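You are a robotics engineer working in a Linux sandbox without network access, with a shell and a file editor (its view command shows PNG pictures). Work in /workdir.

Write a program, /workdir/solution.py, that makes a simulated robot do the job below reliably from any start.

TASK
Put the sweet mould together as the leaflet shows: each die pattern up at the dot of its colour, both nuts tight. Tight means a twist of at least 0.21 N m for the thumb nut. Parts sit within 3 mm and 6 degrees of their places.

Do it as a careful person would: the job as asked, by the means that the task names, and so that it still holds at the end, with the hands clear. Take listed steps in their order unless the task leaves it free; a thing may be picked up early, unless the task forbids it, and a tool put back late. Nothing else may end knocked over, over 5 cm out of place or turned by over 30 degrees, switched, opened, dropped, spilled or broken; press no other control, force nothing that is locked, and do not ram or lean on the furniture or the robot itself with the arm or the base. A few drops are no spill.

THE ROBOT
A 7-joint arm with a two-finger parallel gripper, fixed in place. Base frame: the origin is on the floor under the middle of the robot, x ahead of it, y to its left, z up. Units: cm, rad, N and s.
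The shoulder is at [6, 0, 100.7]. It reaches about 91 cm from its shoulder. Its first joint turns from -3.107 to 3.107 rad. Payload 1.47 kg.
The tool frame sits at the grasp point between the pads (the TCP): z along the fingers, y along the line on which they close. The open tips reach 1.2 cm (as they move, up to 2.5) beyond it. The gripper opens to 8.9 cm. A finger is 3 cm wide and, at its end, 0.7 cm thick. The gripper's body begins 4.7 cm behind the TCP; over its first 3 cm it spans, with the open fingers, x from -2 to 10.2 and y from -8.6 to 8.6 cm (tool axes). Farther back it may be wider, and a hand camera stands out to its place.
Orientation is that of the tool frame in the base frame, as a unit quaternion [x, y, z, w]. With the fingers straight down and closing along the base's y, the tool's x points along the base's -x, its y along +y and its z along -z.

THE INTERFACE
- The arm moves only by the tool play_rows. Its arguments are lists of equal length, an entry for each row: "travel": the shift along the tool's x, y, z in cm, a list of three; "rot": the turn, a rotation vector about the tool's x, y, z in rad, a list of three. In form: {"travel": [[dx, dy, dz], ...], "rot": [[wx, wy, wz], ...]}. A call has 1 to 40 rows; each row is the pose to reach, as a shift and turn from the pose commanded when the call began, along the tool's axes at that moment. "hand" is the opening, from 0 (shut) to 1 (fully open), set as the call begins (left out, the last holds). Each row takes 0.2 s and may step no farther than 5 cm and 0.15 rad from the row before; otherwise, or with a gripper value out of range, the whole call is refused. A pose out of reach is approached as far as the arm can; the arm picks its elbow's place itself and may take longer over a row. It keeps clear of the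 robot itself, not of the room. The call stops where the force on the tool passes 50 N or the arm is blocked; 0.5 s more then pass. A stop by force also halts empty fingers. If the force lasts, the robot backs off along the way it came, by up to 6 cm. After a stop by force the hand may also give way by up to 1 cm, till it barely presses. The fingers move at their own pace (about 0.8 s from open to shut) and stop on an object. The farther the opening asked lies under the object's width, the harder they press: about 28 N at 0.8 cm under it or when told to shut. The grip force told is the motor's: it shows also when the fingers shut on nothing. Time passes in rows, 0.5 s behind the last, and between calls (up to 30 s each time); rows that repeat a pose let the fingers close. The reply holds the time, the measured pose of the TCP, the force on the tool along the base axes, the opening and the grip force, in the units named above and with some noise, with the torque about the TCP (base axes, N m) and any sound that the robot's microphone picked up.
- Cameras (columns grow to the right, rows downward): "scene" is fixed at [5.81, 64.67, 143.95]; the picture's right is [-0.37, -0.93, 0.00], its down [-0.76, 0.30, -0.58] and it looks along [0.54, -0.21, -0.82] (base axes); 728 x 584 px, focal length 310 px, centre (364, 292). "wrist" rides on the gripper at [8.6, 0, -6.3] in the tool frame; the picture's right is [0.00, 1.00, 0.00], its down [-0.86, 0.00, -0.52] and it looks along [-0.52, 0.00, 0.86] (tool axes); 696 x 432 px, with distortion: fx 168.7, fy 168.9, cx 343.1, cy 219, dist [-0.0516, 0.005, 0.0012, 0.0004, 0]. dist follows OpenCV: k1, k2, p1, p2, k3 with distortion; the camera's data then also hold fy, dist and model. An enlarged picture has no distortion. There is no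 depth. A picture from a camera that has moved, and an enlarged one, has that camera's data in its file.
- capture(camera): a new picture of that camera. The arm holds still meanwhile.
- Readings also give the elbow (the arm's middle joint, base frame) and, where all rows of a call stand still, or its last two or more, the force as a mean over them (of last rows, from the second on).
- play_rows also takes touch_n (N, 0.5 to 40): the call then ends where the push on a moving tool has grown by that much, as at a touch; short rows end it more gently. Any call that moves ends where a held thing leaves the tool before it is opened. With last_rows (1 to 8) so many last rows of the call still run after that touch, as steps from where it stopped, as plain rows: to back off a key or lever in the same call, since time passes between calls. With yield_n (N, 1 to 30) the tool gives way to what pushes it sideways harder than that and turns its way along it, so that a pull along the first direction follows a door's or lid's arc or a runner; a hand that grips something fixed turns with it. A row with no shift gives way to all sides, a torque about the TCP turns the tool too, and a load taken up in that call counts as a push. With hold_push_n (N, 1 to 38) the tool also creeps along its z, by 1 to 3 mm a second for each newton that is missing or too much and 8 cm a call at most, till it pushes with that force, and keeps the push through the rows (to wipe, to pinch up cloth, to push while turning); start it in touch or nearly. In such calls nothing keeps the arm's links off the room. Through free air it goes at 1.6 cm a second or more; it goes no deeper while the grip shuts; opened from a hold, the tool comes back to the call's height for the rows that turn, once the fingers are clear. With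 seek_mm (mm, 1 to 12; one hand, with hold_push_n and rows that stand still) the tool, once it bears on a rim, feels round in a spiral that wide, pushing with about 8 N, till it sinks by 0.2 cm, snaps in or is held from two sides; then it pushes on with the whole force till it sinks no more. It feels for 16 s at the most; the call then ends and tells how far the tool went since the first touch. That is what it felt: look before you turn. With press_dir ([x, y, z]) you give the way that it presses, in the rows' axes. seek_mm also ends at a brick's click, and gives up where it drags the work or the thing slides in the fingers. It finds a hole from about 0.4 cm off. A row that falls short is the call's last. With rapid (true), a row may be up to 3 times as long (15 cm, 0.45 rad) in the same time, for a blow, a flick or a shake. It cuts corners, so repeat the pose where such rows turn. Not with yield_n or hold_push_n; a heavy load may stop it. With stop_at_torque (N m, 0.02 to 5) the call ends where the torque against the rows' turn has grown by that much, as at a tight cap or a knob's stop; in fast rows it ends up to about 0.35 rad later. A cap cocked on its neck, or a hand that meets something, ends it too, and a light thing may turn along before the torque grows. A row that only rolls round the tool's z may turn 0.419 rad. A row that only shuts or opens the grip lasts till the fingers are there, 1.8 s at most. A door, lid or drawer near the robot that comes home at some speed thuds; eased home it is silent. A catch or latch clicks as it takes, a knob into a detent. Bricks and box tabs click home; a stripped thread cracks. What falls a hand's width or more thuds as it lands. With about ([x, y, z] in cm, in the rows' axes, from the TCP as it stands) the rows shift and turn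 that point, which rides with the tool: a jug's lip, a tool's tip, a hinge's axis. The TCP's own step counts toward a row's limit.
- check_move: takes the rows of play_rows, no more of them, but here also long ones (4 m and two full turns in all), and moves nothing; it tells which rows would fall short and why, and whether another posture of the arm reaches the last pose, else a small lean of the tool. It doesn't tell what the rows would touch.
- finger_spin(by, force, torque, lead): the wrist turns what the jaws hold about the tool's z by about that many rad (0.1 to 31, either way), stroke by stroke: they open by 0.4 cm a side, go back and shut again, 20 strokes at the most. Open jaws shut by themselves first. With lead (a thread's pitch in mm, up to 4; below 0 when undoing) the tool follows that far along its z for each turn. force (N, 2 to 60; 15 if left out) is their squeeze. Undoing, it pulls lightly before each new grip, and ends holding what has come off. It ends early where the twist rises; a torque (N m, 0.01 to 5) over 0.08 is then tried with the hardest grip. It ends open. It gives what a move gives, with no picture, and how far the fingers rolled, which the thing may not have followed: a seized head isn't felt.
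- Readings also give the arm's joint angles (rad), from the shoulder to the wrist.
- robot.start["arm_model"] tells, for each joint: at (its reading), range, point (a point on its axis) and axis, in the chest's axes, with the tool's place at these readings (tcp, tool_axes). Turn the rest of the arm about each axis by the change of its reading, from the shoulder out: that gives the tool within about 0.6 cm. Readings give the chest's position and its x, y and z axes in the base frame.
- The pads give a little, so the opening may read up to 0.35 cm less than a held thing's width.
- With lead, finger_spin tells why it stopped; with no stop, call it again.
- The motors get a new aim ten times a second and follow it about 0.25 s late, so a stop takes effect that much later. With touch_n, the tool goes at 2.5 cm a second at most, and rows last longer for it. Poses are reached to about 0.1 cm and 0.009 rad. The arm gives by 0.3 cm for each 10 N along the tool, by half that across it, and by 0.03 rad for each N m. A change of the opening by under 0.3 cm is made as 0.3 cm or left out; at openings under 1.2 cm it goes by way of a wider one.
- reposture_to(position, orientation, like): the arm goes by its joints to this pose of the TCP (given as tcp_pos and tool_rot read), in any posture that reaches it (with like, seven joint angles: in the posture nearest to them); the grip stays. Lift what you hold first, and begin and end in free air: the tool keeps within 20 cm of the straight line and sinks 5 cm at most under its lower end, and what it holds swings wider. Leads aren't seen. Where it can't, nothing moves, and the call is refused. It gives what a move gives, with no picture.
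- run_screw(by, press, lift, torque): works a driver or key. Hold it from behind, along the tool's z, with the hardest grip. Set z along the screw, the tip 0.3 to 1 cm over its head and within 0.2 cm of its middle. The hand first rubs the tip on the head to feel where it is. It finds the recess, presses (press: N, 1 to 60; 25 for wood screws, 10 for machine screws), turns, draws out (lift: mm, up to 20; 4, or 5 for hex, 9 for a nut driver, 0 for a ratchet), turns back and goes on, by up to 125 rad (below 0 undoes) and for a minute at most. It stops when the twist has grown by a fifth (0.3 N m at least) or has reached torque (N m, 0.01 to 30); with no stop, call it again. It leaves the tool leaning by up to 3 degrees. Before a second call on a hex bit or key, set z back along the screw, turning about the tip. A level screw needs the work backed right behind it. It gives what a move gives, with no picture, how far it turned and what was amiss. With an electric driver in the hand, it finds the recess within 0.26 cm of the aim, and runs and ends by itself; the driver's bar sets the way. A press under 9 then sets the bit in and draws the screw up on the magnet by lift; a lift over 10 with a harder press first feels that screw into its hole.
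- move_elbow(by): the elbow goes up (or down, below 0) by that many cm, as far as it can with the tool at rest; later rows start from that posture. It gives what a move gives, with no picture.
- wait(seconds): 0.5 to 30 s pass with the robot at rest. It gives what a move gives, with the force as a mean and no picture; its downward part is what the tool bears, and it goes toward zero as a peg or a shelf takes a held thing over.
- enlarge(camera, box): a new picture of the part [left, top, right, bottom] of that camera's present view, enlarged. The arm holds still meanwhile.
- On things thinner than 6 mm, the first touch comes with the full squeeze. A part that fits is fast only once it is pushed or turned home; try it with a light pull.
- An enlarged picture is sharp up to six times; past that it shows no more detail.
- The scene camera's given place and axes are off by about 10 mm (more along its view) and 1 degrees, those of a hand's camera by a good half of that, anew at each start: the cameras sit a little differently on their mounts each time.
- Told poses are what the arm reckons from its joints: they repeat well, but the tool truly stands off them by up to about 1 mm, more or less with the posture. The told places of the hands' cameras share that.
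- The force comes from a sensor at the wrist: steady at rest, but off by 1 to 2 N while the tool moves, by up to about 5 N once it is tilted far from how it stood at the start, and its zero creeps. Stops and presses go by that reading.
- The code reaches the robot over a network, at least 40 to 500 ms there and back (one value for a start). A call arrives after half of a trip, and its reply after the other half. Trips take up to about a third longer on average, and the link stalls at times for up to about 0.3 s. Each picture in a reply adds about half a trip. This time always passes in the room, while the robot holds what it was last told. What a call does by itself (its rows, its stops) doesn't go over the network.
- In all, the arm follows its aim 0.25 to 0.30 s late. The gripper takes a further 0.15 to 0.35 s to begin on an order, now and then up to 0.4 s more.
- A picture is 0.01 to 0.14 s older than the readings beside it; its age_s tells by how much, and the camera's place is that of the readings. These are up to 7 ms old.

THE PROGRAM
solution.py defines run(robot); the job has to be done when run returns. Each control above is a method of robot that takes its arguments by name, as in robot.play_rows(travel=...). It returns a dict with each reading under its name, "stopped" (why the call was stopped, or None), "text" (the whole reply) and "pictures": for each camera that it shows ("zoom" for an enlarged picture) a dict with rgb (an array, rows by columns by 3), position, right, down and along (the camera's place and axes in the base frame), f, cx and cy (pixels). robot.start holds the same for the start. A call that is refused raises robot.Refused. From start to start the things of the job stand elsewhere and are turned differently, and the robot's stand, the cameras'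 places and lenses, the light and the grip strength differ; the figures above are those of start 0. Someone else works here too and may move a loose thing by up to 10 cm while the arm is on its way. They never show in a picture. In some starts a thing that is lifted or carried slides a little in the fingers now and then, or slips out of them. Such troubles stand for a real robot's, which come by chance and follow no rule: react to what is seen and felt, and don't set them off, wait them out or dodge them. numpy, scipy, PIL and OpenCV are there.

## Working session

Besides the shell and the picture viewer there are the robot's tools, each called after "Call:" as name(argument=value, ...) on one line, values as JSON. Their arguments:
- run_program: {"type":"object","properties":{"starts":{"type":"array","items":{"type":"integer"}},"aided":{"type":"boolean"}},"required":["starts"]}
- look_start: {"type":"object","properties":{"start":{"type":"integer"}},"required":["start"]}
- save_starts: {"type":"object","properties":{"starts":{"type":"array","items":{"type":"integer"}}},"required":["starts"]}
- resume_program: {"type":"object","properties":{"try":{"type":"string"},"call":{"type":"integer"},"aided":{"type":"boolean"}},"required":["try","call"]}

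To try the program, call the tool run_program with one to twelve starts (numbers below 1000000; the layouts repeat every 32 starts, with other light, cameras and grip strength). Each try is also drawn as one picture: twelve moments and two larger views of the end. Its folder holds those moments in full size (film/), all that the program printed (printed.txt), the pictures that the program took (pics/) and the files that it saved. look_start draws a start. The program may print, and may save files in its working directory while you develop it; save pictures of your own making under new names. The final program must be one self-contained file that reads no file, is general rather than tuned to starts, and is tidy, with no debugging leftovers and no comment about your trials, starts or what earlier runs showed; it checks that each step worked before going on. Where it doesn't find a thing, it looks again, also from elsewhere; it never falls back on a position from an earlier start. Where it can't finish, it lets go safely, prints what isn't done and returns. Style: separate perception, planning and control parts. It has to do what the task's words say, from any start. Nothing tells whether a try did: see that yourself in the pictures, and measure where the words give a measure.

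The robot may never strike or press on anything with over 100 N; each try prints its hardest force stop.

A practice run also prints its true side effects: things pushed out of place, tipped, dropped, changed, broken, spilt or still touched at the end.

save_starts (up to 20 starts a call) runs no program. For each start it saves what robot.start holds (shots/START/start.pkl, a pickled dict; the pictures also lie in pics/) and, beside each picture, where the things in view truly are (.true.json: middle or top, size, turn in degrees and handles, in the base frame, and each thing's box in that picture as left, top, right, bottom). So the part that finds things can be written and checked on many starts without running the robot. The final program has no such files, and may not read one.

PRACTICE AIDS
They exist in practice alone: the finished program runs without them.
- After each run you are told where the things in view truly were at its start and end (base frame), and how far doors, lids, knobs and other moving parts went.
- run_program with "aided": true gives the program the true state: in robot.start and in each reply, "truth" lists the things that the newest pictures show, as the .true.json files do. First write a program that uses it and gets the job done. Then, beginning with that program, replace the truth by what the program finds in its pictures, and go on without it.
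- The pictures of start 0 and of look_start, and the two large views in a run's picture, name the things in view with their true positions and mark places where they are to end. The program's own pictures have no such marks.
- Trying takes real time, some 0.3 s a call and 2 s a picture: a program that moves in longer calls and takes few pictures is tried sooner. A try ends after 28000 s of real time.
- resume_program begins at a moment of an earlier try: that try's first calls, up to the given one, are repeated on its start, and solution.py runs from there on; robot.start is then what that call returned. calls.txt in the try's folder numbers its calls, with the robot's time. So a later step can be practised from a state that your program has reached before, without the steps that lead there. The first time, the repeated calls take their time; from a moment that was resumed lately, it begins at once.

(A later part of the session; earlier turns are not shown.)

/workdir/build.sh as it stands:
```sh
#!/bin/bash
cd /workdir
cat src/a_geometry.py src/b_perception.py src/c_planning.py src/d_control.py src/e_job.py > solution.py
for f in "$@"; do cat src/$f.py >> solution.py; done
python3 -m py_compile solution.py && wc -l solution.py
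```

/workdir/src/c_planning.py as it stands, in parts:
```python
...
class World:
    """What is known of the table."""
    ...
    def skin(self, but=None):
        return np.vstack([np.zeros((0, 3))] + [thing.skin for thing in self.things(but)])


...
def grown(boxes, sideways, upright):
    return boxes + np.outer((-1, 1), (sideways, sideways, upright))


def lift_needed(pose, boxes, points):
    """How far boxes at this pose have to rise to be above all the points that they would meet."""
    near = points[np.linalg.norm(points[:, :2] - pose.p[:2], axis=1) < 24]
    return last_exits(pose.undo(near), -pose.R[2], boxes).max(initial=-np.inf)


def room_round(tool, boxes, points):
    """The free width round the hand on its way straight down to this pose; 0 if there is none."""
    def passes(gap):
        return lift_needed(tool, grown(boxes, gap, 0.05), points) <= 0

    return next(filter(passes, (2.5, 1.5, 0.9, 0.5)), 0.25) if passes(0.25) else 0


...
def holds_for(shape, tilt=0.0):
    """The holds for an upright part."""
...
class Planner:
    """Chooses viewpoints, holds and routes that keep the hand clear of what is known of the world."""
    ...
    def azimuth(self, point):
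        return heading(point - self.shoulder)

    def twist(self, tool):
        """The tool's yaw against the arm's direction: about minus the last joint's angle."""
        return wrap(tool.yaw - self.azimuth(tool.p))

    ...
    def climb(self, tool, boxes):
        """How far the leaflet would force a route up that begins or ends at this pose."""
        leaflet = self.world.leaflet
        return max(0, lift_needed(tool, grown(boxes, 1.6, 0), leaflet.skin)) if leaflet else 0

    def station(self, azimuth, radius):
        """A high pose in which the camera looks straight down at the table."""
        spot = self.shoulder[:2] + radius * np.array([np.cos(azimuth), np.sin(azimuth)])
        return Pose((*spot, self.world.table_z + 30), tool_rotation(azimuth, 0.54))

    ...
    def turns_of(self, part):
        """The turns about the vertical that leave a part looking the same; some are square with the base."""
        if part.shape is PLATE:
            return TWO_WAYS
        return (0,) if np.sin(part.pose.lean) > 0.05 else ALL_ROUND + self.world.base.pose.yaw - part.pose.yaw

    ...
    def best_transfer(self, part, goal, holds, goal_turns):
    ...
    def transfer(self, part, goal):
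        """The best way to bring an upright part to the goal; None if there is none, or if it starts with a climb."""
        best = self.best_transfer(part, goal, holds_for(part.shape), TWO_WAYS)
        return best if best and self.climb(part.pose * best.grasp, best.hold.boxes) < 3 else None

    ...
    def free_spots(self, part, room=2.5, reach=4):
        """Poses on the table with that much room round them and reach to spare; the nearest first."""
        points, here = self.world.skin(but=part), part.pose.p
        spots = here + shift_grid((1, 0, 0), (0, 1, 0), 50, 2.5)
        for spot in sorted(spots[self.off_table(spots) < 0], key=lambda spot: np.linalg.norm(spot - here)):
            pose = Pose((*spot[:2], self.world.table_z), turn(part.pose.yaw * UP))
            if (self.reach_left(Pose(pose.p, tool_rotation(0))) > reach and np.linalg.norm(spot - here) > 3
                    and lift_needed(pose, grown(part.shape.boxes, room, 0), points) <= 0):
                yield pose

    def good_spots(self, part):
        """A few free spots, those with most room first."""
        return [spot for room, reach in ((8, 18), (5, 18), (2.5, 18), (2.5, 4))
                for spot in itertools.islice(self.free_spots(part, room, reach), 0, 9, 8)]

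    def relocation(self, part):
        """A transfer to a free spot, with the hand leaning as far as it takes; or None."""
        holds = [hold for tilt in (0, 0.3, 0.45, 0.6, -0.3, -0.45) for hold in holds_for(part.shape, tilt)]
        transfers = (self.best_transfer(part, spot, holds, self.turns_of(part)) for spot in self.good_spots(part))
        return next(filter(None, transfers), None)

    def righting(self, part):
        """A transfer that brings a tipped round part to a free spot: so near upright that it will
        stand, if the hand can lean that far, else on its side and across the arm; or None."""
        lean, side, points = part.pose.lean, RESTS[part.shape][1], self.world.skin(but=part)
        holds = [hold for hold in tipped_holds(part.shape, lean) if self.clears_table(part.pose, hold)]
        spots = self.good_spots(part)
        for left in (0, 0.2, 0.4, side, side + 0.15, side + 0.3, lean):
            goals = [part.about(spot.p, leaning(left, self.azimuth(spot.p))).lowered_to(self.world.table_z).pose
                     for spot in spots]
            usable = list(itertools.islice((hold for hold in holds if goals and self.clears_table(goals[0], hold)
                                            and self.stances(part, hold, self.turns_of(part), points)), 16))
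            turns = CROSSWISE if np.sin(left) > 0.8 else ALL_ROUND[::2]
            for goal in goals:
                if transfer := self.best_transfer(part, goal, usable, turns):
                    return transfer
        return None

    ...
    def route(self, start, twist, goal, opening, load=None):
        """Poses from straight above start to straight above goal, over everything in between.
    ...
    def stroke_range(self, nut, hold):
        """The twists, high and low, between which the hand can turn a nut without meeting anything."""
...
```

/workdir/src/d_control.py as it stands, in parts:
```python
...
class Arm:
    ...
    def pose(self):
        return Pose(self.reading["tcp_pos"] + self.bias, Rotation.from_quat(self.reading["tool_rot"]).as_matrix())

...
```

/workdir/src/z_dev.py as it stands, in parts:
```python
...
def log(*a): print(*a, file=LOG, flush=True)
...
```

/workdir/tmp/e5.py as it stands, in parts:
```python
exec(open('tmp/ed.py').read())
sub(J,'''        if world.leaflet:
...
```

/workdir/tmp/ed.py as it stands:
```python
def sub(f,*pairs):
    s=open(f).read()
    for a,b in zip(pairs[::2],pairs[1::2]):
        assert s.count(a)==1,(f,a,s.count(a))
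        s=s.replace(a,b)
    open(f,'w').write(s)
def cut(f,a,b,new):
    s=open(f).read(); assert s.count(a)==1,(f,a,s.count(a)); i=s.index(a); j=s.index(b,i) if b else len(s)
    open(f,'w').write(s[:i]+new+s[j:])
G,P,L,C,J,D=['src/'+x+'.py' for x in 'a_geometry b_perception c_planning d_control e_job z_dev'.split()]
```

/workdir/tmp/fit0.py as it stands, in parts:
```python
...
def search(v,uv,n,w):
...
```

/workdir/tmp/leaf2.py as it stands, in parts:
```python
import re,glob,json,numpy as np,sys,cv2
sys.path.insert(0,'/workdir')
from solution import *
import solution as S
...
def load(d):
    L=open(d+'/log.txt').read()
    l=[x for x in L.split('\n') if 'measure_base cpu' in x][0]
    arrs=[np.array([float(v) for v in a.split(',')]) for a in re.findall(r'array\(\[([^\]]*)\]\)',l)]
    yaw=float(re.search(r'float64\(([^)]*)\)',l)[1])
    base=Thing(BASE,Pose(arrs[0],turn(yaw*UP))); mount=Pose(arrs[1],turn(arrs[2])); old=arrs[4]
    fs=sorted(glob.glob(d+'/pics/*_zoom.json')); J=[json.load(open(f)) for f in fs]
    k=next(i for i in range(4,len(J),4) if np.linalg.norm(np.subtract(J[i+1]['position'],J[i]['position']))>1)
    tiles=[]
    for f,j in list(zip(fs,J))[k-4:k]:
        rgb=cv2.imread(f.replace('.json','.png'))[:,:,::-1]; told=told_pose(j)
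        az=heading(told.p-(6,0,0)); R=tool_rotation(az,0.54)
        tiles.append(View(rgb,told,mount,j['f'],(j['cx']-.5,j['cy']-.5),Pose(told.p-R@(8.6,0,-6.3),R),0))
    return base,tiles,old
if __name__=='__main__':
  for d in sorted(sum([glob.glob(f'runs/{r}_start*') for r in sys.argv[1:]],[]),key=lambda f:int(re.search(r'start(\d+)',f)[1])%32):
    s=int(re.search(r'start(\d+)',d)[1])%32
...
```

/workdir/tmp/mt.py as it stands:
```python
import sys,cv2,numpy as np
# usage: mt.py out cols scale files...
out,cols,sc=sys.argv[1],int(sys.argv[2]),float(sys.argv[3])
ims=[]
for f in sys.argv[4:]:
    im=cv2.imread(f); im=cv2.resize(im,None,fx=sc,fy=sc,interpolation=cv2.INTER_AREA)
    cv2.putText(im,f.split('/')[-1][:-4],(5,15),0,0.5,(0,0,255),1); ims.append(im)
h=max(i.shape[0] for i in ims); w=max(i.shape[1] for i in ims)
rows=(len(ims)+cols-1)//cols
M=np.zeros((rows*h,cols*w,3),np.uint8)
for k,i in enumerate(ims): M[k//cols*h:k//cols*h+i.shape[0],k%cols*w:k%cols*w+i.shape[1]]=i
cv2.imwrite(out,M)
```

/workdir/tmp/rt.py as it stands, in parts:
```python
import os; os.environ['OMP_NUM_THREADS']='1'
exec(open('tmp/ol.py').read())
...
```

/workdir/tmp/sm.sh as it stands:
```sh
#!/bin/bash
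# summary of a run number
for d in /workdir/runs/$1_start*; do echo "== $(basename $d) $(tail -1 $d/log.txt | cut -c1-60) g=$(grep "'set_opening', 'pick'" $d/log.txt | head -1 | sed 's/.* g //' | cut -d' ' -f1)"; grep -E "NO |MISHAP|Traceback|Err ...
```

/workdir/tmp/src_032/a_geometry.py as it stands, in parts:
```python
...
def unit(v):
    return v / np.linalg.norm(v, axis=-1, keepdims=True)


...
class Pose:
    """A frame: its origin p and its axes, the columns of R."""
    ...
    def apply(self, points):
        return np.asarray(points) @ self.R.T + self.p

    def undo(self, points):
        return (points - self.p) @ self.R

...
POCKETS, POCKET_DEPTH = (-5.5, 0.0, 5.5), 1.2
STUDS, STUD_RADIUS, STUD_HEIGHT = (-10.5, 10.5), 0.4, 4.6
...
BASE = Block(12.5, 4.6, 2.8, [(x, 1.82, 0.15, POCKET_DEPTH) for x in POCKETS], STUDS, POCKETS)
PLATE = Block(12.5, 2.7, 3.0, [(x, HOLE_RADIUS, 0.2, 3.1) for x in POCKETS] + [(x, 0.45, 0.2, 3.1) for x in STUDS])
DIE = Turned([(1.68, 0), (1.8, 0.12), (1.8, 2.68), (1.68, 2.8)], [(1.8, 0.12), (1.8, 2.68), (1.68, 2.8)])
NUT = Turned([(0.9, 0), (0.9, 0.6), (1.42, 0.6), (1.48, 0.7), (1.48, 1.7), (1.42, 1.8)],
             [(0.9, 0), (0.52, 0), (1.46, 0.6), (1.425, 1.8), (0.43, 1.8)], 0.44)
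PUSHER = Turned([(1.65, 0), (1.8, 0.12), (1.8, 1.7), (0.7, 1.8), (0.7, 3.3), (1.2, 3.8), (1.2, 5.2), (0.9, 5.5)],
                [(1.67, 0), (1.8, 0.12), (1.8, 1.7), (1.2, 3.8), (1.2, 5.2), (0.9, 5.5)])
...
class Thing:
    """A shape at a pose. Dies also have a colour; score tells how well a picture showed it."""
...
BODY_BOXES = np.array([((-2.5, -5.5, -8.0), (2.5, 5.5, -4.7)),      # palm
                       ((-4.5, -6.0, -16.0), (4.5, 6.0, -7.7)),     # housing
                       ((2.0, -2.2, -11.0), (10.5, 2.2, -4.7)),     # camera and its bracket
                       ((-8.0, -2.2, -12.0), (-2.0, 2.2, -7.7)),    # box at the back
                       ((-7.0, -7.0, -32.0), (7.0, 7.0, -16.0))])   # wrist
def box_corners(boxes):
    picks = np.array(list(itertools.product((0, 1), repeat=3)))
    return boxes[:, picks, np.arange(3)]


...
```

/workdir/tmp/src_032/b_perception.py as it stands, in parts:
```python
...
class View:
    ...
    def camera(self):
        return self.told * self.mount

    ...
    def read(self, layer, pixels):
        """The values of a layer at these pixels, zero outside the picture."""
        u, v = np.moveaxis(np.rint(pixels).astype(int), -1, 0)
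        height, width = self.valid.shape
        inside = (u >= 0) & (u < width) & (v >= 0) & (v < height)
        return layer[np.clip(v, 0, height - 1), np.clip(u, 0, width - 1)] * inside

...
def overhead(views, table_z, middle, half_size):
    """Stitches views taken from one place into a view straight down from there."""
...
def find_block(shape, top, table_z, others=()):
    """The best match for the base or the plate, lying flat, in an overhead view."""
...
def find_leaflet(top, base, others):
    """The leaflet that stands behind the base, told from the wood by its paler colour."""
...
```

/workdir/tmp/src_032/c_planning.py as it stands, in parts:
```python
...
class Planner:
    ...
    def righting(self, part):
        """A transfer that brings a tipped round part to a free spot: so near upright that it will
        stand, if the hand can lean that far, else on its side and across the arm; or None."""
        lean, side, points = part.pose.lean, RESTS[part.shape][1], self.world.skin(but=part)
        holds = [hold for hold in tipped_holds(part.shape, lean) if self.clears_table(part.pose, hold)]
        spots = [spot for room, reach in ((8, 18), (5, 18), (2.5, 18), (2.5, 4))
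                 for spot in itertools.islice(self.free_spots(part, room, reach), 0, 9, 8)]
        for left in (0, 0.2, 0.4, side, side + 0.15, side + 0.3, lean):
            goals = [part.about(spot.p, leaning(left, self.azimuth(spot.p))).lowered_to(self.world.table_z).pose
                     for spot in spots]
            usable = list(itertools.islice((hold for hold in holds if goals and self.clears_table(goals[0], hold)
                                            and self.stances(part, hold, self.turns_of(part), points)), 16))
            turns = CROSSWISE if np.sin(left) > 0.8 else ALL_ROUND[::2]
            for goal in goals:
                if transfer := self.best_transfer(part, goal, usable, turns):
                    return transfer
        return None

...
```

```bash
cd /workdir && nproc && cat > tmp/simplan.py <<'E'
import os; os.environ['OMP_NUM_THREADS']='1'
import sys,time,glob,re,pickle
sys.path.insert(0,'/workdir/tmp'); sys.path.insert(0,'/workdir')
import importlib.util, types
src=''.join(open('/workdir/src/%s.py'%n).read() for n in 'a_geometry b_perception c_planning d_control e_job'.split())
S=types.ModuleType('solution'); exec(src,S.__dict__); sys.modules['solution']=S
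from leaf2 import *
from multiprocessing import Pool
def world_of(d):
    base,tiles,old=load(d); z=base.pose.p[2]; eye=tiles[0].camera.p
    top=overhead(tiles,z,eye+6*unit((eye-(6,0,0))*(1,1,0)),56)
    w=World(); w.table_z=z; w.base=base; w.leaflet=find_leaflet(top,base,[base])
    plate=find_block(PLATE,top,z,[base,w.leaflet])
    l=[x for x in open(d+'/log.txt') if 'survey cpu' in x][0]
    for n,x,y in re.findall(r'(pink|green|yellow|nut|pusher)\[ *([-\d.]+) +([-\d.]+) *\]',l):
        sh={'nut':NUT,'pusher':PUSHER}.get(n,DIE); w.loose.append(Thing(sh,Pose((float(x),float(y),z)),n if sh is DIE else None))
    w.loose.append(plate)
    w.footholds=list(base.pose.apply(box_corners(BASE.boxes)[0,::2]))+list(w.leaflet.pose.apply([(-15,0,0),(15,0,0)]))+[p.pose.p for p in w.loose]
    cols=re.search(r"\(\('(\w+)', '(\w+)', '(\w+)'",open(d+'/log.txt').read()).groups()
    return w,cols
NM={DIE:'d',PLATE:'P',NUT:'n',PUSHER:'p'}
def sim(w,cols):
    p=Planner(w,np.array([6,0,100.7])); B=w.base.pose; out=[]; cpu=0
    W=[Thing(DIE,B*Pose((x,0,1.6)),c) for x,c in zip(POCKETS,cols)]+[Thing(PLATE,B*Pose((0,0,2.8)))]+[Thing(NUT,B*Pose((x,0,6.55))) for x in STUDS]+[Thing(PUSHER,B*Pose((x,0,4.4))) for x in POCKETS]
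    def carry(part,t):
        st=part.pose*t.grasp
        try:
            home=p.station(p.azimuth(w.base.middle),36); p.route(home,0,st,t.hold.opening)
            r=p.route(st,p.twist(st),t.goal*t.grasp,t.hold.width,part); top='%.0f'%(max(q.p[2] for q in r)-st.p[2])
        except Mishap: top='NOWAY'
        room=room_round(st,t.hold.boxes,w.skin(but=part)); part.pose=t.goal
        return top+('(r%.2f)'%room if room<.9 else '')
    for wanted in W:
        for k in range(4):
            parts=sorted((q for q in w.loose if q.kind==wanted.kind),key=lambda q:np.linalg.norm(q.middle-wanted.middle))
            t0=time.process_time(); part,t=next(((q,t) for q in parts if (t:=p.transfer(q,wanted.pose))),(None,None))
            if t:
                out.append(NM[part.shape]+carry(part,t)); w.loose.remove(part); w.fitted.append(part); break
            t=p.relocation(parts[0]); dt=time.process_time()-t0
            if not t: out.append('FAIL'+NM[parts[0].shape]+str(w.leaflet.pose.undo(parts[0].pose.p)[:2])); w.loose.remove(parts[0]); break
            d=np.linalg.norm(t.goal.p-parts[0].pose.p); lean=np.pi-(parts[0].pose*t.grasp).lean
            out.append('RELOC[%s %.0fcm lean %.2f top %s cpu %.0f]'%(NM[parts[0].shape],d,lean,carry(parts[0],t),dt))
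        else: out.append('LOOP')
        if wanted.shape is NUT and w.fitted[-1].shape is NUT:
            try: out.append('s%.1f'%np.ptp(p.stroke_range(w.fitted[-1],holds_for(NUT)[1])))
            except Mishap: out.append('NOSTROKE')
    return ' '.join(out)
def one(d):
    try: w,cols=world_of(d)
    except Exception as e: return d+' '+repr(e)
    return d[5:]+' '+sim(w,cols)
D={}
for d in sorted(glob.glob('runs/02[78]_start*')+glob.glob('runs/032_start*')): D[int(re.search(r'start(\d+)',d)[1])%32]=d
if __name__=='__main__':
    with Pool(os.cpu_count()) as P:
        for k,l in zip(sorted(D),P.imap(one,[D[k] for k in sorted(D)])): print(k,l,flush=True)
E
time python3 tmp/simplan.py
```

```text
2
0 028_start64 d4 d4 RELOC[d 28cm lean 0.45 top 1 cpu 1] d6 P9 n9 s3.0 n9 s3.0 p10 p7 p9
1 032_start1 d9 d4 d7 P9 n9 s3.0 n9 s3.0 p10 p7 p10
2 032_start130 d9 d6 d4 P9 n9 s3.0 n9 s3.0 p10 p7 p10
3 032_start131 d7 d4 RELOC[d 42cm lean 0.30 top 4 cpu 5] d6 P9 n9 s3.0 n9 s3.0 p10 p11 p9
4 032_start132 d9 d6 RELOC[d 52cm lean 0.45 top 4 cpu 2] d6 P9 n9 s3.0 n9 s3.0 p10 p7 p7
5 028_start69 d7 d4 d4 P9 n9 s3.0 n9 s3.0 p10 p7 p7
6 032_start134 d4 d4 d6 P9 n9 s3.0 n9 s3.0 p10 p7 p10
7 runs/032_start135 AttributeError("'NoneType' object has no attribute 'pose'")
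8 028_start40 d6 d6 d7 P9 n9 s3.0 n9 s3.0 p10 p7 p7
9 028_start73 d4 d6 RELOC[d 20cm lean 0.30 top 1 cpu 1] d6 P9 n9 s3.0 n9 s3.0 p10 p7 p7
10 032_start138 d4 d4 d6 P9 n9 s3.0 n9 s3.0 p10 p7 p7
11 032_start139 RELOC[d 6cm lean 0.30 top 1 cpu 1] d4 d6 d6 P9 n9 s3.0 n9 s3.0 p10 p7 p10
12 032_start140 d4 RELOC[d 20cm lean 0.30 top 2 cpu 3] d4 d4 P9 n9 s3.0 n9 s3.0 p7 p7 p10
13 028_start45 d9 d6 d6 P9 n9 s3.0 n9 s3.0 p10 p7 RELOC[p 20cm lean 0.30 top 1 cpu 1] p10
14 032_start142 d4 d4 d6 P9 n9 s3.0 n9 s3.0 p10 p7 RELOC[p 20cm lean 0.45 top 1 cpu 6] p7
15 runs/032_start143 AttributeError("'NoneType' object has no attribute 'pose'")
real	5m29.464s
user	10m50.479s
sys	0m1.668s
```

```bash
cd /workdir && cat > tmp/e6.py <<'E'
exec(open('tmp/ed.py').read())
cut(L,'    def good_spots(self, part):','    def righting(','''    def relocation(self, part):
        """A transfer to a free spot, with the hand leaning as far as it takes; or None."""
        holds = [hold for tilt in (0, 0.3, 0.45, 0.6, -0.3, -0.45) for hold in holds_for(part.shape, tilt)]
        for spot in itertools.islice(self.free_spots(part), 0, 32, 8):
            if transfer := self.best_transfer(part, spot, holds, self.turns_of(part)):
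                return transfer
        return None

''')
sub(L,'''        spots = self.good_spots(part)
''','''        spots = [spot for room, reach in ((8, 18), (5, 18), (2.5, 18), (2.5, 4))
                 for spot in itertools.islice(self.free_spots(part, room, reach), 0, 9, 8)]
''',
'''        """Poses on the table with that much room round them and reach to spare; the nearest first."""
''','''        """Poses on the table, away from the leaflet, with that much room and reach to spare; the nearest first."""
''',
'''                    and lift_needed(pose, grown(part.shape.boxes, room, 0), points) <= 0):
''','''                    and lift_needed(pose, grown(part.shape.boxes, room, 0), points) <= 0
                    and not self.climb(pose, BODY_BOXES[-1:] * (1, 1, -1))):
''')
E
python3 tmp/e6.py && cat >> tmp/simplan.py <<'E'
E
sed -i 's/    try: w,cols=world_of(d)/    try: w,cols=pickle_world(d)/' tmp/simplan.py && python3 - <<'E'
s=open('/workdir/tmp/simplan.py').read()
s=s.replace("def one(d):","""def pickle_world(d):
    k=int(re.search(r'start(\\d+)',d)[1])%32
    for e in [d]+[e for e in sorted(glob.glob('runs/0[23]*_start*'))[::-1] if int(re.search(r'start(\\d+)',e)[1])%32==k]:
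        try: return world_of(e)
        except Exception: pass
def one(d):""").replace("zip(sorted(D),P.imap(one,[D[k] for k in sorted(D)]))","zip(K,P.imap(one,[D[k] for k in K]))").replace("    with Pool","    K=[int(a) for a in sys.argv[1:]] or sorted(D)\n    with Pool")
open('/workdir/tmp/simplan.py','w').write(s)
E
time python3 tmp/simplan.py 0 3 4 7 9 11 12 13 14 15
```

```text
0 028_start64 d4 d4 RELOC[d 12cm lean 0.45 top 1 cpu 1] d5 P9 n9 s3.0 n9 s3.0 p10 p7 p9
3 032_start131 d7 d4 RELOC[d 9cm lean 0.30 top 1 cpu 3] d6 P9 n9 s3.0 n9 s3.0 p10 p11 p9
4 032_start132 d9 d6 RELOC[d 12cm lean 0.45 top 1 cpu 1] d6 P9 n9 s3.0 n9 s3.0 p10 p7 p7
7 runs/032_start135 TypeError('cannot unpack non-iterable NoneType object')
9 028_start73 d4 d6 RELOC[d 6cm lean 0.30 top 1 cpu 1] d6 P9 n9 s3.0 n9 s3.0 p10 p7 p7
11 032_start139 RELOC[d 6cm lean 0.30 top 1 cpu 1] d4 d6 d6 P9 n9 s3.0 n9 s3.0 p10 p7 p10
12 032_start140 d4 RELOC[d 4cm lean 0.30 top 1 cpu 1] d6 d4 P9 n9 s3.0 n9 s3.0 p7 p7 p10
13 028_start45 d9 d6 d6 P9 n9 s3.0 n9 s3.0 p10 p7 RELOC[p 6cm lean 0.30 top 1 cpu 1] p10
14 032_start142 d4 d4 d6 P9 n9 s3.0 n9 s3.0 p10 p7 RELOC[p 8cm lean 0.45 top 1 cpu 7] p10
15 runs/032_start143 TypeError('cannot unpack non-iterable NoneType object')
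real	3m29.973s
user	6m52.132s
sys	0m1.728s
```

```bash
cd /workdir && cat > tmp/grid.py <<'E'
exec(open('/workdir/tmp/simplan.py').read().split("if __name__")[0])
def run1(a):
    k,sh=a; sh={'d':DIE,'n':NUT,'p':PUSHER}[sh]
    w,cols=pickle_world(D[k]); p=Planner(w,np.array([6,0,100.7])); B=w.base.pose
    orig=[B.undo(q.pose.p)[:2] for q in w.loose]
    w.loose=[]; rows=[]
    goal=B*Pose((0,0,4.4))
    for y in np.arange(28,-9,-4):
        r=''
        for x in np.arange(-36,45,4):
            t=Thing(sh,Pose(B.apply((x,y,0)))); w.loose=[t]; L=w.leaflet.pose.undo(t.pose.p)
            if abs(L[0])<22.8 and -1.8<L[1]<21: r+='#'; continue
            if abs(x)<14.3 and abs(y)<6.4: r+='B'; continue
            if p.transfer(t,goal): c='.'
            else:
                tr=p.relocation(t)
                c='X' if not tr else 'r' if p.climb(t.pose*tr.grasp,tr.hold.boxes)<3 else 'C'
            if any(abs(o[0]-x)<=2 and abs(o[1]-y)<=2 for o in orig): c={'.':'o','r':'R','C':'!','X':'!'}[c]
            r+=c
        rows.append('%3d '%y+' '.join(r))
    return 'layout %d %s\n'%a+'\n'.join(rows)
with Pool(2) as P:
    for l in P.imap(run1,[(14,'p'),(4,'d')]): print(l,flush=True)
E
time timeout 570 python3 tmp/grid.py; python3 - <<'E'
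import re,glob,numpy as np
import sys
seen={}
for d in sorted(glob.glob('/workdir/runs/02[78]_start*')+glob.glob('/workdir/runs/032_start*')):
    k=int(re.search(r'start(\d+)',d)[1])%32
    L=open(d+'/log.txt').read().split('\n')
    l=[x for x in L if 'measure_base cpu' in x][0]
    arrs=[np.array([float(v) for v in a.split(',')]) for a in re.findall(r'array\(\[([^\]]*)\]\)',l)]
    yaw=float(re.search(r'float64\(([^)]*)\)',l)[1]); R=np.array([[np.cos(yaw),-np.sin(yaw)],[np.sin(yaw),np.cos(yaw)]])
    l=[x for x in L if 'survey cpu' in x][0]
    seen[k]=(np.round(arrs[0][:2]),round(np.degrees(yaw)),np.round((arrs[4]-arrs[0])[:2]@R),' '.join('%s(%.0f,%.0f)'%(n[:2],*((np.array([float(x),float(y)])-arrs[0][:2])@R)) for n,x,y in re.findall(r'(pink|green|yellow|nut|pusher|plate)\[ *([-\d.]+) +([-\d.]+) *\]',l)))
for k in sorted(seen): print(k,*seen[k])
E
```

```text
layout 14 p
 28 X # # # # # # # # # X X X r r r r r r r r
 24 X # # # # # # # # # # # # r r r r r r r r
 20 X # # # # # # # # # # # # r r r r r r r r
 16 X # # # # # # # # # # # X R . . . . . . .
 12 X # # # # # # # # # # # C r . . . . . . .
  8 X # # # # # # # # # # # r . . . o . . . .
  4 r r r r r . B B B B B B B . . . . . . . .
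  0 r r r r . . B B B B B B B . . . . . . . .
 -4 r r r o . . B B B B B B B . . o . . . . .
 -8 r r . . o . . . . . . . . . . . . . . . .
layout 4 d
 28 X X X X X # # # # # # # # # # # X X X X X
 24 X X X X X # # # # # # # # # # # X r r r r
 20 X X X X X # # # # # # # # # # # C r r r r
 16 X X X X X # # # # # # # # # # # r r r r r
 12 X X r r r r r r r r . . . . . . . . . . r
  8 X r R r r r r . . . . . . . . . o . . . .
  4 r r r r r . B B B B B B B . . . . . . . .
  0 r r r r . . B B B B B B B . . . . o . . .
 -4 r r r . . . B B B B B B B . o . . . . . .
 -8 r r . . . . . . . . . . . . . . . . . . .
0 [42. 51.] -45 [-4. 12.] pl(5,7) nu(17,-5) ye(-29,7) nu(26,-9) pi(-31,-7) gr(-23,-10) pu(35,-7) pu(18,-12) pu(-3,-16)
1 [39. 41.] -45 [ 0. 18.] pl(0,-13) nu(17,-13) ye(-25,-3) nu(19,4) gr(-20,-10) pi(-36,-14) pu(24,6) pu(28,-13) pu(-3,9)
2 [61. 22.] -90 [10. 14.] pl(-1,-14) ye(-19,2) nu(28,-9) gr(-23,-11) pi(-31,-9) nu(33,-9) pu(21,-1) pu(32,-1) pu(17,-15)
3 [28. 52.] -45 [ 5. 17.] pl(-1,-16) ye(-21,11) gr(-17,-8) nu(23,-15) pi(-24,-10) nu(17,-13) pu(17,9) pu(-0,10) pu(28,-4)
4 [32. 55.] -45 [ 4. 16.] nu(19,-6) pl(-5,-14) nu(33,-11) pi(-32,-15) gr(-23,-11) ye(-27,7) pu(14,-15) pu(34,0) pu(26,8)
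5 [39. 48.] -45 [ 1. 16.] pl(4,-13) ye(-22,-4) nu(24,-11) nu(35,-11) gr(-18,-13) pi(-34,-10) pu(17,6) pu(34,6) pu(21,-18)
6 [51. 12.] -90 [ 2. 19.] pl(-3,11) ye(-19,-4) nu(40,-11) nu(18,-13) pi(-29,-15) gr(-3,-9) pu(31,7) pu(20,-2) pu(27,-11)
7 [42. 37.] -45 [ 7. 16.] nu(20,-6) pl(-5,-15) ye(-27,9) nu(23,-13) gr(-23,1) pi(-27,-16) pu(36,9) pu(22,2) pu(14,-11)
8 [39. 48.] -45 [-4. 17.] nu(21,-8) pl(4,-10) ye(-22,6) pi(-24,-13) nu(15,-17) gr(-12,-13) pu(-4,11) pu(30,-5) pu(13,9)
9 [39. 48.] -45 [ 7. 16.] pl(5,-11) ye(-22,9) nu(23,-17) gr(-17,-9) nu(28,-8) pi(-31,-9) pu(8,11) pu(22,-2) pu(40,-5)
10 [35. 44.] -45 [-7. 17.] pl(4,-12) ye(-22,7) nu(42,-11) nu(24,-16) pi(-32,-1) gr(-24,-7) pu(24,-2) pu(14,10) pu(38,-4)
11 [32. 41.] -45 [-6. 17.] pl(-8,-11) ye(-12,10) nu(26,-0) pi(-40,5) nu(17,-6) gr(-27,9) pu(30,-11) pu(15,7) pu(12,-13)
12 [61. 17.] -90 [ 2. 18.] nu(19,-2) pl(4,-13) nu(32,-5) ye(-20,1) gr(-30,-1) pi(-38,-13) pu(34,4) pu(27,-12) pu(-2,12)
13 [42. 44.] -45 [ 3. 17.] pl(-1,-11) nu(18,6) ye(-18,7) pi(-25,-0) nu(34,-16) gr(-25,-9) pu(34,11) pu(18,-8) pu(10,8)
14 [25. 55.] -45 [-11.   8.] nu(26,-6) pl(5,-12) ye(-25,-3) nu(41,-10) pi(-22,-9) gr(-28,-15) pu(35,-11) pu(16,17) pu(29,7)
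15 [35. 37.] -45 [ 2. 10.] ye(-21,2) pl(6,-11) nu(30,2) nu(25,-7) pi(-31,-15) gr(-21,-9) pu(35,9) pu(29,13) pu(38,-12)
real	0m51.864s
user	1m33.068s
sys	0m0.296s
```

```bash
cd /workdir && ./build.sh z_dev
```

```text
1861 solution.py
```

Call:
run_program(starts=[135,142,110,174,206,175,164,171], aided=true)

```text
start 135: the program ran to its end; ended at 909 s after 509 calls; force stops 0; side effects: none; picture: runs/033_start135/film.png
truly, at the start (base frame, cm): pink die middle [12.2, 44.9, 75.4], turned -89.0 degrees; green die middle [26.2, 54.3, 75.4], turned 60.0 degrees; yellow die middle [29.3, 62.7, 75.4], turned -66.0 degrees; mould plate middle [27.9, 30.5, 75.5], turned -41.0 degrees; wooden pusher middle [44.0, 19.6, 76.8], turned 29.0 degrees; wooden pusher middle [73.8, 17.8, 76.8], turned 83.0 degrees; wooden pusher middle [59.8, 23.1, 76.8], turned 78.0 degrees; thumb nut middle [48.9, 11.6, 74.9], turned -114.0 degrees; thumb nut middle [52.6, 19.0, 74.9], turned 60.0 degrees; mould leaflet middle [65.2, 50.8, 87.3], turned -41.0 degrees
truly, at the end (base frame, cm): mould plate middle [42.3, 37.2, 78.3], turned -45.0 degrees; wooden pusher middle [38.4, 41.2, 81.1], turned 59.0 degrees; wooden pusher middle [46.1, 33.4, 81.1], turned 114.0 degrees; wooden pusher middle [42.2, 37.3, 81.1], turned 92.0 degrees; thumb nut middle [49.6, 29.8, 80.7], turned -115.0 degrees; thumb nut middle [34.8, 44.7, 80.7], turned 106.0 degrees; mould leaflet middle [65.2, 50.8, 87.3], turned -41.0 degrees
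Done: the mould is put together.

start 142: the program ran to its end; ended at 915 s after 563 calls; force stops 0; side effects: none; picture: runs/033_start142/film.png
truly, at the start (base frame, cm): pink die middle [2.6, 63.7, 75.4], turned -52.0 degrees; green die middle [-5.7, 64.1, 75.4], turned -124.0 degrees; yellow die middle [4.9, 69.9, 75.4], turned -19.0 degrees; mould plate middle [19.5, 42.8, 75.5], turned -37.0 degrees; wooden pusher middle [48.1, 55.4, 76.8], turned -132.0 degrees; wooden pusher middle [41.0, 22.5, 76.8], turned 108.0 degrees; wooden pusher middle [50.1, 39.7, 76.8], turned 63.0 degrees; thumb nut middle [38.5, 32.6, 74.9], turned 166.0 degrees; thumb nut middle [46.6, 18.5, 74.9], turned 173.0 degrees; mould leaflet middle [29.2, 74.8, 87.3], turned -49.0 degrees
truly, at the end (base frame, cm): mould plate middle [24.5, 54.9, 78.3], turned -45.0 degrees; wooden pusher middle [28.4, 51.1, 81.1], turned -72.0 degrees; wooden pusher middle [24.6, 55.0, 81.1], turned 139.0 degrees; wooden pusher middle [20.7, 58.9, 81.1], turned 93.0 degrees; thumb nut middle [17.1, 62.4, 80.7], turned -179.0 degrees; thumb nut middle [32.0, 47.5, 80.7], turned 179.0 degrees; mould leaflet middle [29.2, 74.8, 87.3], turned -49.0 degrees
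fitting the plate: it isn't where it was
Done: the mould is put together.

start 110: the program ran to its end; ended at 1130 s after 612 calls; force stops 0; side effects: none; picture: runs/033_start110/film.png
truly, at the start (base frame, cm): pink die middle [2.6, 63.7, 75.4], turned -52.0 degrees; green die middle [-5.7, 64.1, 75.4], turned -124.0 degrees; yellow die middle [4.9, 69.9, 75.4], turned -19.0 degrees; mould plate middle [19.5, 42.8, 75.5], turned -37.0 degrees; wooden pusher middle [48.1, 55.4, 76.8], turned -132.0 degrees; wooden pusher middle [41.0, 22.5, 76.8], turned 108.0 degrees; wooden pusher middle [50.1, 39.7, 76.8], turned 63.0 degrees; thumb nut middle [38.5, 32.6, 74.9], turned 166.0 degrees; thumb nut middle [46.6, 18.5, 74.9], turned 173.0 degrees; bamboo posy middle [60.6, 7.6, 79.1], turned 10.0 degrees
truly, at the end (base frame, cm): mould plate middle [24.6, 55.0, 78.3], turned -45.0 degrees; wooden pusher middle [28.4, 51.1, 81.1], turned -73.0 degrees; wooden pusher middle [24.6, 55.0, 81.1], turned 139.0 degrees; wooden pusher middle [20.7, 58.9, 81.1], turned 93.0 degrees; thumb nut middle [17.1, 62.4, 80.7], turned 179.0 degrees; thumb nut middle [32.0, 47.5, 80.7], turned -134.0 degrees; mould leaflet middle [29.2, 74.8, 87.3], turned -49.0 degrees
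fitting the plate: it isn't where it was
putting on thumb nut 2: the arm was stopped: stopped in row 10: the held thing left the tool; the commanded pose is now the measured one
Done: the mould is put together.

start 174: the program ran to its end; ended at 1026 s after 528 calls; force stops 0; side effects: none; picture: runs/033_start174/film.png
truly, at the start (base frame, cm): pink die middle [2.6, 63.7, 75.4], turned -52.0 degrees; green die middle [-5.7, 64.1, 75.4], turned -124.0 degrees; yellow die middle [4.9, 69.9, 75.4], turned -19.0 degrees; mould plate middle [19.5, 42.8, 75.5], turned -37.0 degrees; wooden pusher middle [48.1, 55.4, 76.8], turned -132.0 degrees; wooden pusher middle [41.0, 22.5, 76.8], turned 108.0 degrees; wooden pusher middle [50.1, 39.7, 76.8], turned 63.0 degrees; thumb nut middle [38.5, 32.6, 74.9], turned 166.0 degrees; thumb nut middle [46.6, 18.5, 74.9], turned 173.0 degrees
truly, at the end (base frame, cm): mould plate middle [24.6, 54.9, 78.3], turned -45.0 degrees; wooden pusher middle [28.4, 51.1, 81.1], turned -43.0 degrees; wooden pusher middle [24.6, 54.9, 81.1], turned 139.0 degrees; wooden pusher middle [20.6, 58.8, 81.1], turned 92.0 degrees; thumb nut middle [17.1, 62.4, 80.7], turned -178.0 degrees; thumb nut middle [32.0, 47.5, 80.7], turned 175.0 degrees; mould leaflet middle [29.2, 74.8, 87.3], turned -49.0 degrees
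Done: the mould is put together.

start 206: the program ran to its end; ended at 833 s after 531 calls; force stops 0; side effects: none; picture: runs/033_start206/film.png
truly, at the start (base frame, cm): pink die middle [2.6, 63.7, 75.4], turned -52.0 degrees; green die middle [-5.7, 64.1, 75.4], turned -124.0 degrees; yellow die middle [4.9, 69.9, 75.4], turned -19.0 degrees; mould plate middle [19.5, 42.8, 75.5], turned -37.0 degrees; wooden pusher middle [48.1, 55.4, 76.8], turned -132.0 degrees; wooden pusher middle [41.0, 22.5, 76.8], turned 108.0 degrees; wooden pusher middle [50.1, 39.7, 76.8], turned 63.0 degrees; thumb nut middle [38.5, 32.6, 74.9], turned 166.0 degrees; thumb nut middle [46.6, 18.5, 74.9], turned 173.0 degrees; mould leaflet middle [29.2, 74.8, 87.3], turned -49.0 degrees
truly, at the end (base frame, cm): yellow die middle [28.4, 51.0, 77.0], turned -53.0 degrees; mould plate middle [24.6, 54.9, 78.3], turned -45.0 degrees; wooden pusher middle [28.5, 51.1, 81.1], turned -72.0 degrees; wooden pusher middle [24.5, 55.0, 81.1], turned 152.0 degrees; wooden pusher middle [20.7, 58.9, 81.1], turned 92.0 degrees; thumb nut middle [17.1, 62.4, 80.7], turned -179.0 degrees; thumb nut middle [32.0, 47.5, 80.7], turned 174.0 degrees; mould leaflet middle [29.2, 74.8, 87.3], turned -49.0 degrees
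Done: the mould is put together.

start 175: the program ran to its end; ended at 1182 s after 579 calls; force stops 0; side effects: none; picture: runs/033_start175/film.png
truly, at the start (base frame, cm): pink die middle [3.0, 48.5, 75.4], turned -133.0 degrees; green die middle [13.9, 45.2, 75.4], turned -55.0 degrees; yellow die middle [21.7, 53.3, 75.4], turned 108.0 degrees; mould plate middle [32.0, 25.4, 75.5], turned 141.0 degrees; wooden pusher middle [53.5, 2.5, 76.8], turned 133.0 degrees; wooden pusher middle [66.1, 19.0, 76.8], turned -128.0 degrees; wooden pusher middle [65.1, 26.3, 76.8], turned -39.0 degrees; thumb nut middle [47.4, 14.4, 74.9], turned 30.0 degrees; thumb nut middle [57.7, 17.5, 74.9], turned 31.0 degrees
truly, at the end (base frame, cm): mould plate middle [35.1, 37.3, 78.3], turned 135.0 degrees; wooden pusher middle [39.1, 33.4, 81.1], turned 178.0 degrees; wooden pusher middle [35.1, 37.3, 81.1], turned -89.0 degrees; wooden pusher middle [31.2, 41.2, 81.1], turned -9.0 degrees; thumb nut middle [27.7, 44.7, 80.7], turned 60.0 degrees; thumb nut middle [42.6, 29.8, 80.7], turned 47.0 degrees; mould leaflet middle [48.1, 51.9, 87.3], turned -34.0 degrees
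fitting pusher 2: it can't be made out in the fingers
Done: the mould is put together.

start 164: the program ran to its end; ended at 975 s after 569 calls; force stops 0; side effects: none; picture: runs/033_start164/film.png
truly, at the start (base frame, cm): pink die middle [-1.7, 67.1, 75.4], turned -95.0 degrees; green die middle [7.5, 63.7, 75.4], turned 73.0 degrees; yellow die middle [17.6, 78.7, 75.4], turned -160.0 degrees; mould plate middle [18.2, 48.9, 75.5], turned 124.0 degrees; wooden pusher middle [55.5, 31.1, 76.8], turned -172.0 degrees; wooden pusher middle [30.8, 34.0, 76.8], turned -173.0 degrees; wooden pusher middle [55.6, 41.8, 76.8], turned 158.0 degrees; thumb nut middle [41.3, 37.0, 74.9], turned -16.0 degrees; thumb nut middle [47.1, 23.9, 74.9], turned -76.0 degrees; mould leaflet middle [52.0, 70.2, 87.3], turned -45.0 degrees
truly, at the end (base frame, cm): mould plate middle [31.6, 54.9, 78.3], turned 135.0 degrees; wooden pusher middle [35.5, 51.1, 81.1], turned -142.0 degrees; wooden pusher middle [27.7, 58.9, 81.1], turned -158.0 degrees; wooden pusher middle [31.6, 55.0, 81.1], turned -173.0 degrees; thumb nut middle [24.2, 62.4, 80.7], turned 0.0 degrees; thumb nut middle [39.0, 47.5, 80.7], turned -59.0 degrees
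putting on thumb nut 2: the arm was stopped: stopped in row 13: the held thing left the tool; the commanded pose is now the measured one
Done: the mould is put together.

start 171: the program ran to its end; ended at 925 s after 593 calls; force stops 0; side effects: none; picture: runs/033_start171/film.png
truly, at the start (base frame, cm): pink die middle [6.6, 72.3, 75.4], turned -58.0 degrees; green die middle [18.9, 65.9, 75.4], turned 46.0 degrees; yellow die middle [30.3, 56.7, 75.4], turned 40.0 degrees; mould plate middle [17.7, 38.6, 75.5], turned -66.0 degrees; wooden pusher middle [30.7, 23.4, 76.8], turned 90.0 degrees; wooden pusher middle [44.8, 12.3, 76.8], turned 62.0 degrees; wooden pusher middle [47.1, 35.5, 76.8], turned -86.0 degrees; thumb nut middle [39.6, 24.4, 74.9], turned 131.0 degrees; thumb nut middle [49.9, 22.4, 74.9], turned -167.0 degrees; mould leaflet middle [46.6, 62.9, 87.3], turned -50.0 degrees
truly, at the end (base frame, cm): yellow die middle [35.5, 36.9, 77.0], turned 31.0 degrees; mould plate middle [31.6, 40.8, 78.3], turned -45.0 degrees; wooden pusher middle [31.6, 40.8, 81.1], turned 120.0 degrees; wooden pusher middle [35.6, 37.0, 81.1], turned 91.0 degrees; wooden pusher middle [27.7, 44.7, 81.1], turned -70.0 degrees; thumb nut middle [24.2, 48.2, 80.7], turned 147.0 degrees; thumb nut middle [39.0, 33.4, 80.7], turned -167.0 degrees; mould leaflet middle [46.6, 62.9, 87.3], turned -50.0 degrees
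fitting pusher 2: it can't be made out in the fingers
Done: the mould is put together.
```

```bash
cd /workdir && tmp/sm.sh 033 200 10; for s in 175 171; do n=$(grep -n "can't be made out" runs/033_start$s/log.txt | head -1 | cut -d: -f1); sed -n "$((n-14)),$((n+22))p" runs/033_start$s/log.txt | cut -c1-200; echo ------; done
```

```text
== 033_start110 end t 1130.3 cpu 101.400484427 g=
  see d027_finds_plate.jpg NO 0.09 [20.791 44.225 75.536] lean 0.000 truth-err [ 3.29 -3.78  0.04] tilt 0
pick MISHAP it isn't where it was
install MISHAP it isn't where it was
install MISHAP the arm was stopped: stopped in row 10: the held thing left the tool; the commanded pose is now the measured one
== 033_start135 end t 908.8 cpu 63.719864831 g=
== 033_start142 end t 915.4 cpu 78.024503756 g=
  see d027_finds_plate.jpg NO 0.09 [20.74  43.921 75.484] lean 0.000 truth-err [-3.26  9.32 -0.02] tilt 0
pick MISHAP it isn't where it was
install MISHAP it isn't where it was
== 033_start164 end t 975.3 cpu 93.861750726 g=
install MISHAP the arm was stopped: stopped in row 13: the held thing left the tool; the commanded pose is now the measured one
== 033_start171 end t 925.2 cpu 89.644271697 g=
  see d060_inhand.jpg NO 0.01 [31.776 40.803 83.855] lean 0.005 truth-err [ 0.88 -0.7   1.16] tilt 2
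line_up MISHAP it can't be made out in the fingers
set_down MISHAP it can't be made out in the fingers
install MISHAP it can't be made out in the fingers
== 033_start174 end t 1026.0 cpu 65.706297618 g=
== 033_start175 end t 1181.9 cpu 89.439677469 g=
  see d057_inhand.jpg NO 0.22 [35.154 37.378 83.665] lean 0.013 truth-err [-1.05  0.98  1.06] tilt 1
line_up MISHAP it can't be made out in the fingers
set_down MISHAP it can't be made out in the fingers
install MISHAP it can't be made out in the fingers
== 033_start206 end t 832.8 cpu 74.371357666 g=
  settle 0.05
  play ['play', 'feel_down'] t 977.6 [66.063 19.164 79.948] F [-0.2, -0.4, 0.5] Tz 0.01 w 3.79 g 0.0 q7 -1.782  []
  play ['play', 'set_opening'] t 979.4 [66.063 19.164 79.958] F [-0.1, -0.6, 0.9] Tz 0.0 w 2.35 g 28.0 q7 -1.777  []
  see d055_finds_pusher.jpg OK 0.56 [66.048 19.175 76.764] lean 0.000 truth-err [-0.05  0.18 -0.04] tilt 0
  pick cpu 0.3 [0.09  0.039 5.919]
route t 979.4 pusher[66.048 19.175 76.764]
  route cpu 3.5 n 29 top 7.3 bow 6.5
set_down t 994.6
line_up t 994.6
  see d056_inhand.jpg OK 0.36 [34.414 38.022 83.873] lean 0.013 truth-err [-1.09  1.12  1.07] tilt 1
  inhand change [0.968 0.005 0.02 ] [ 0.001 -0.011 -0.   ]
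  settle 0.29 0.17 0.12 0.10
  see d057_inhand.jpg NO 0.22 [35.154 37.378 83.665] lean 0.013 truth-err [-1.05  0.98  1.06] tilt 1
  inhand change [0. 0. 0.] [0. 0. 0.]
line_up MISHAP it can't be made out in the fingers
set_down MISHAP it can't be made out in the fingers
install MISHAP it can't be made out in the fingers
let_go t 1002.7
route t 1002.7 pusher[35.154 37.378 83.665]
  route cpu 1.8 n 9 top 0.2 bow 0.0
  play ['play', 'feel_down'] t 1013.0 [28.763 29.396 80.862] F [-0.1, -0.5, 0.4] Tz 0.01 w 2.33 g 27.7 q7 -1.436 stopped in row 4: the force on the tool changed by as much as was aske []
  play ['play', 'set_opening'] t 1014.7 [28.783 29.416 80.862] F [-0.3, -0.5, 0.6] Tz 0.01 w 3.79 g 0.0 q7 -1.436  []
install t 1014.7 pusher[35.106 37.269 81.164]
route t 1014.7
  route cpu 0.1 None
survey t 1021.5
route t 1021.5
  route cpu 0.0 None
route t 1027.3
  route cpu 0.1 None
  survey cpu 3.0 pusher[53.5  2.5]:0.67 pusher[29.1 29.1]:0.62
route t 1034.8
  route cpu 0.1 None
route t 1042.7
  route cpu 0.1 None
route t 1047.5
  route cpu 0.1 None
------
  settle 0.06 0.05
  play ['play', 'feel_down'] t 764.9 [30.761 23.386 82.671] F [-0.4, 0.6, 0.5] Tz 0.01 w 3.79 g 0.1 q7 -1.183  []
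  see d058_finds_pusher.jpg OK 0.73 [30.798 23.444 76.711] lean 0.000 truth-err [ 0.1   0.04 -0.09] tilt 0
  settle 0.02
  play ['play', 'feel_down'] t 768.5 [30.821 23.476 79.911] F [-0.4, 0.4, 0.4] Tz 0.01 w 3.79 g 0.1 q7 -1.239  []
  play ['play', 'set_opening'] t 769.7 [30.821 23.466 79.931] F [-0.5, 0.2, 0.5] Tz 0.0 w 2.4 g 26.8 q7 -1.239  []
  see d059_finds_pusher.jpg OK 0.64 [30.839 23.457 76.711] lean 0.000 truth-err [ 0.14 -0.04 -0.09] tilt 0
  pick cpu 0.4 [-0.009  0.021  5.971]
route t 769.7 pusher[30.839 23.457 76.711]
  route cpu 3.7 n 32 top 7.3 bow 18.7
set_down t 783.9
line_up t 783.9
  see d060_inhand.jpg NO 0.01 [31.776 40.803 83.855] lean 0.005 truth-err [ 0.88 -0.7   1.16] tilt 2
  inhand change [0. 0. 0.] [0. 0. 0.]
line_up MISHAP it can't be made out in the fingers
set_down MISHAP it can't be made out in the fingers
install MISHAP it can't be made out in the fingers
let_go t 783.9
route t 783.9 pusher[31.776 40.803 83.855]
  route cpu 1.7 n 10 top 0.1 bow 0.6
  play ['play', 'feel_down'] t 792.1 [24.223 33.336 81.156] F [-0.2, 0.1, 0.6] Tz 0.02 w 2.33 g 27.3 q7 -1.276 stopped in row 3: the force on the tool changed by as much as was aske []
  play ['play', 'set_opening'] t 793.4 [24.223 33.336 81.156] F [0.0, 0.7, 0.2] Tz 0.02 w 3.79 g 0.1 q7 -1.276  []
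install t 793.4 pusher[31.69  40.795 81.111]
route t 793.4
  route cpu 0.1 None
survey t 799.1
route t 799.1
  route cpu 0.0 None
route t 802.2
  route cpu 0.1 None
  survey cpu 3.0 pusher[45.  12.3]:0.67 pusher[23.5 33.8]:0.65
route t 807.2
  route cpu 0.1 None
route t 812.3
  route cpu 0.1 None
route t 816.1
  route cpu 0.1 None
------
```

```bash
cd /workdir && python3 tmp/mt.py tmp/m.jpg 3 1 runs/033_start175/d055_finds_pusher.jpg runs/033_start175/d056_inhand.jpg runs/033_start175/d057_inhand.jpg runs/033_start171/d059_finds_pusher.jpg runs/033_start171/d060_inhand.jpg runs/033_start206/$(ls runs/033_start206 | grep inhand | tail -1); grep -h -A1 "inhand.jpg" runs/02[78]*/log.txt runs/03[23]*/log.txt | grep "truth-err" | python3 -c "
import sys,re,numpy as np
R=[]
for l in sys.stdin:
    m=re.search(r'(OK|NO) ([-\d.]+).*truth-err \[([^]]*)\]',l); e=np.array(m[3].split(),float); R.append((m[1],float(m[2]),np.hypot(*e[:2]),e[2]))
print(len(R))
for r in R:
    if r[0]=='NO' or r[2]>.3 or abs(r[3])>.3: print(r)
print(np.percentile([r[1] for r in R],[1,5,25,50]))
"
```

```text
739
('NO', 0.05, np.float64(1.42414886862294), np.float64(0.69))
('OK', 0.74, np.float64(0.2720294101747089), np.float64(-0.33))
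('OK', 0.72, np.float64(0.3047950130825634), np.float64(-0.37))
('NO', 0.11, np.float64(1.3008458786497346), np.float64(1.02))
('OK', 0.82, np.float64(0.304138126514911), np.float64(-0.24))
('OK', 0.84, np.float64(0.30016662039607267), np.float64(-0.21))
('OK', 0.81, np.float64(0.30364452901377953), np.float64(-0.26))
('NO', 0.01, np.float64(1.1244554237496478), np.float64(1.16))
('OK', 0.36, np.float64(1.5628499608087785), np.float64(1.07))
('NO', 0.22, np.float64(1.4362799170078233), np.float64(1.06))
[0.5738 0.62   0.68   0.77  ]
```

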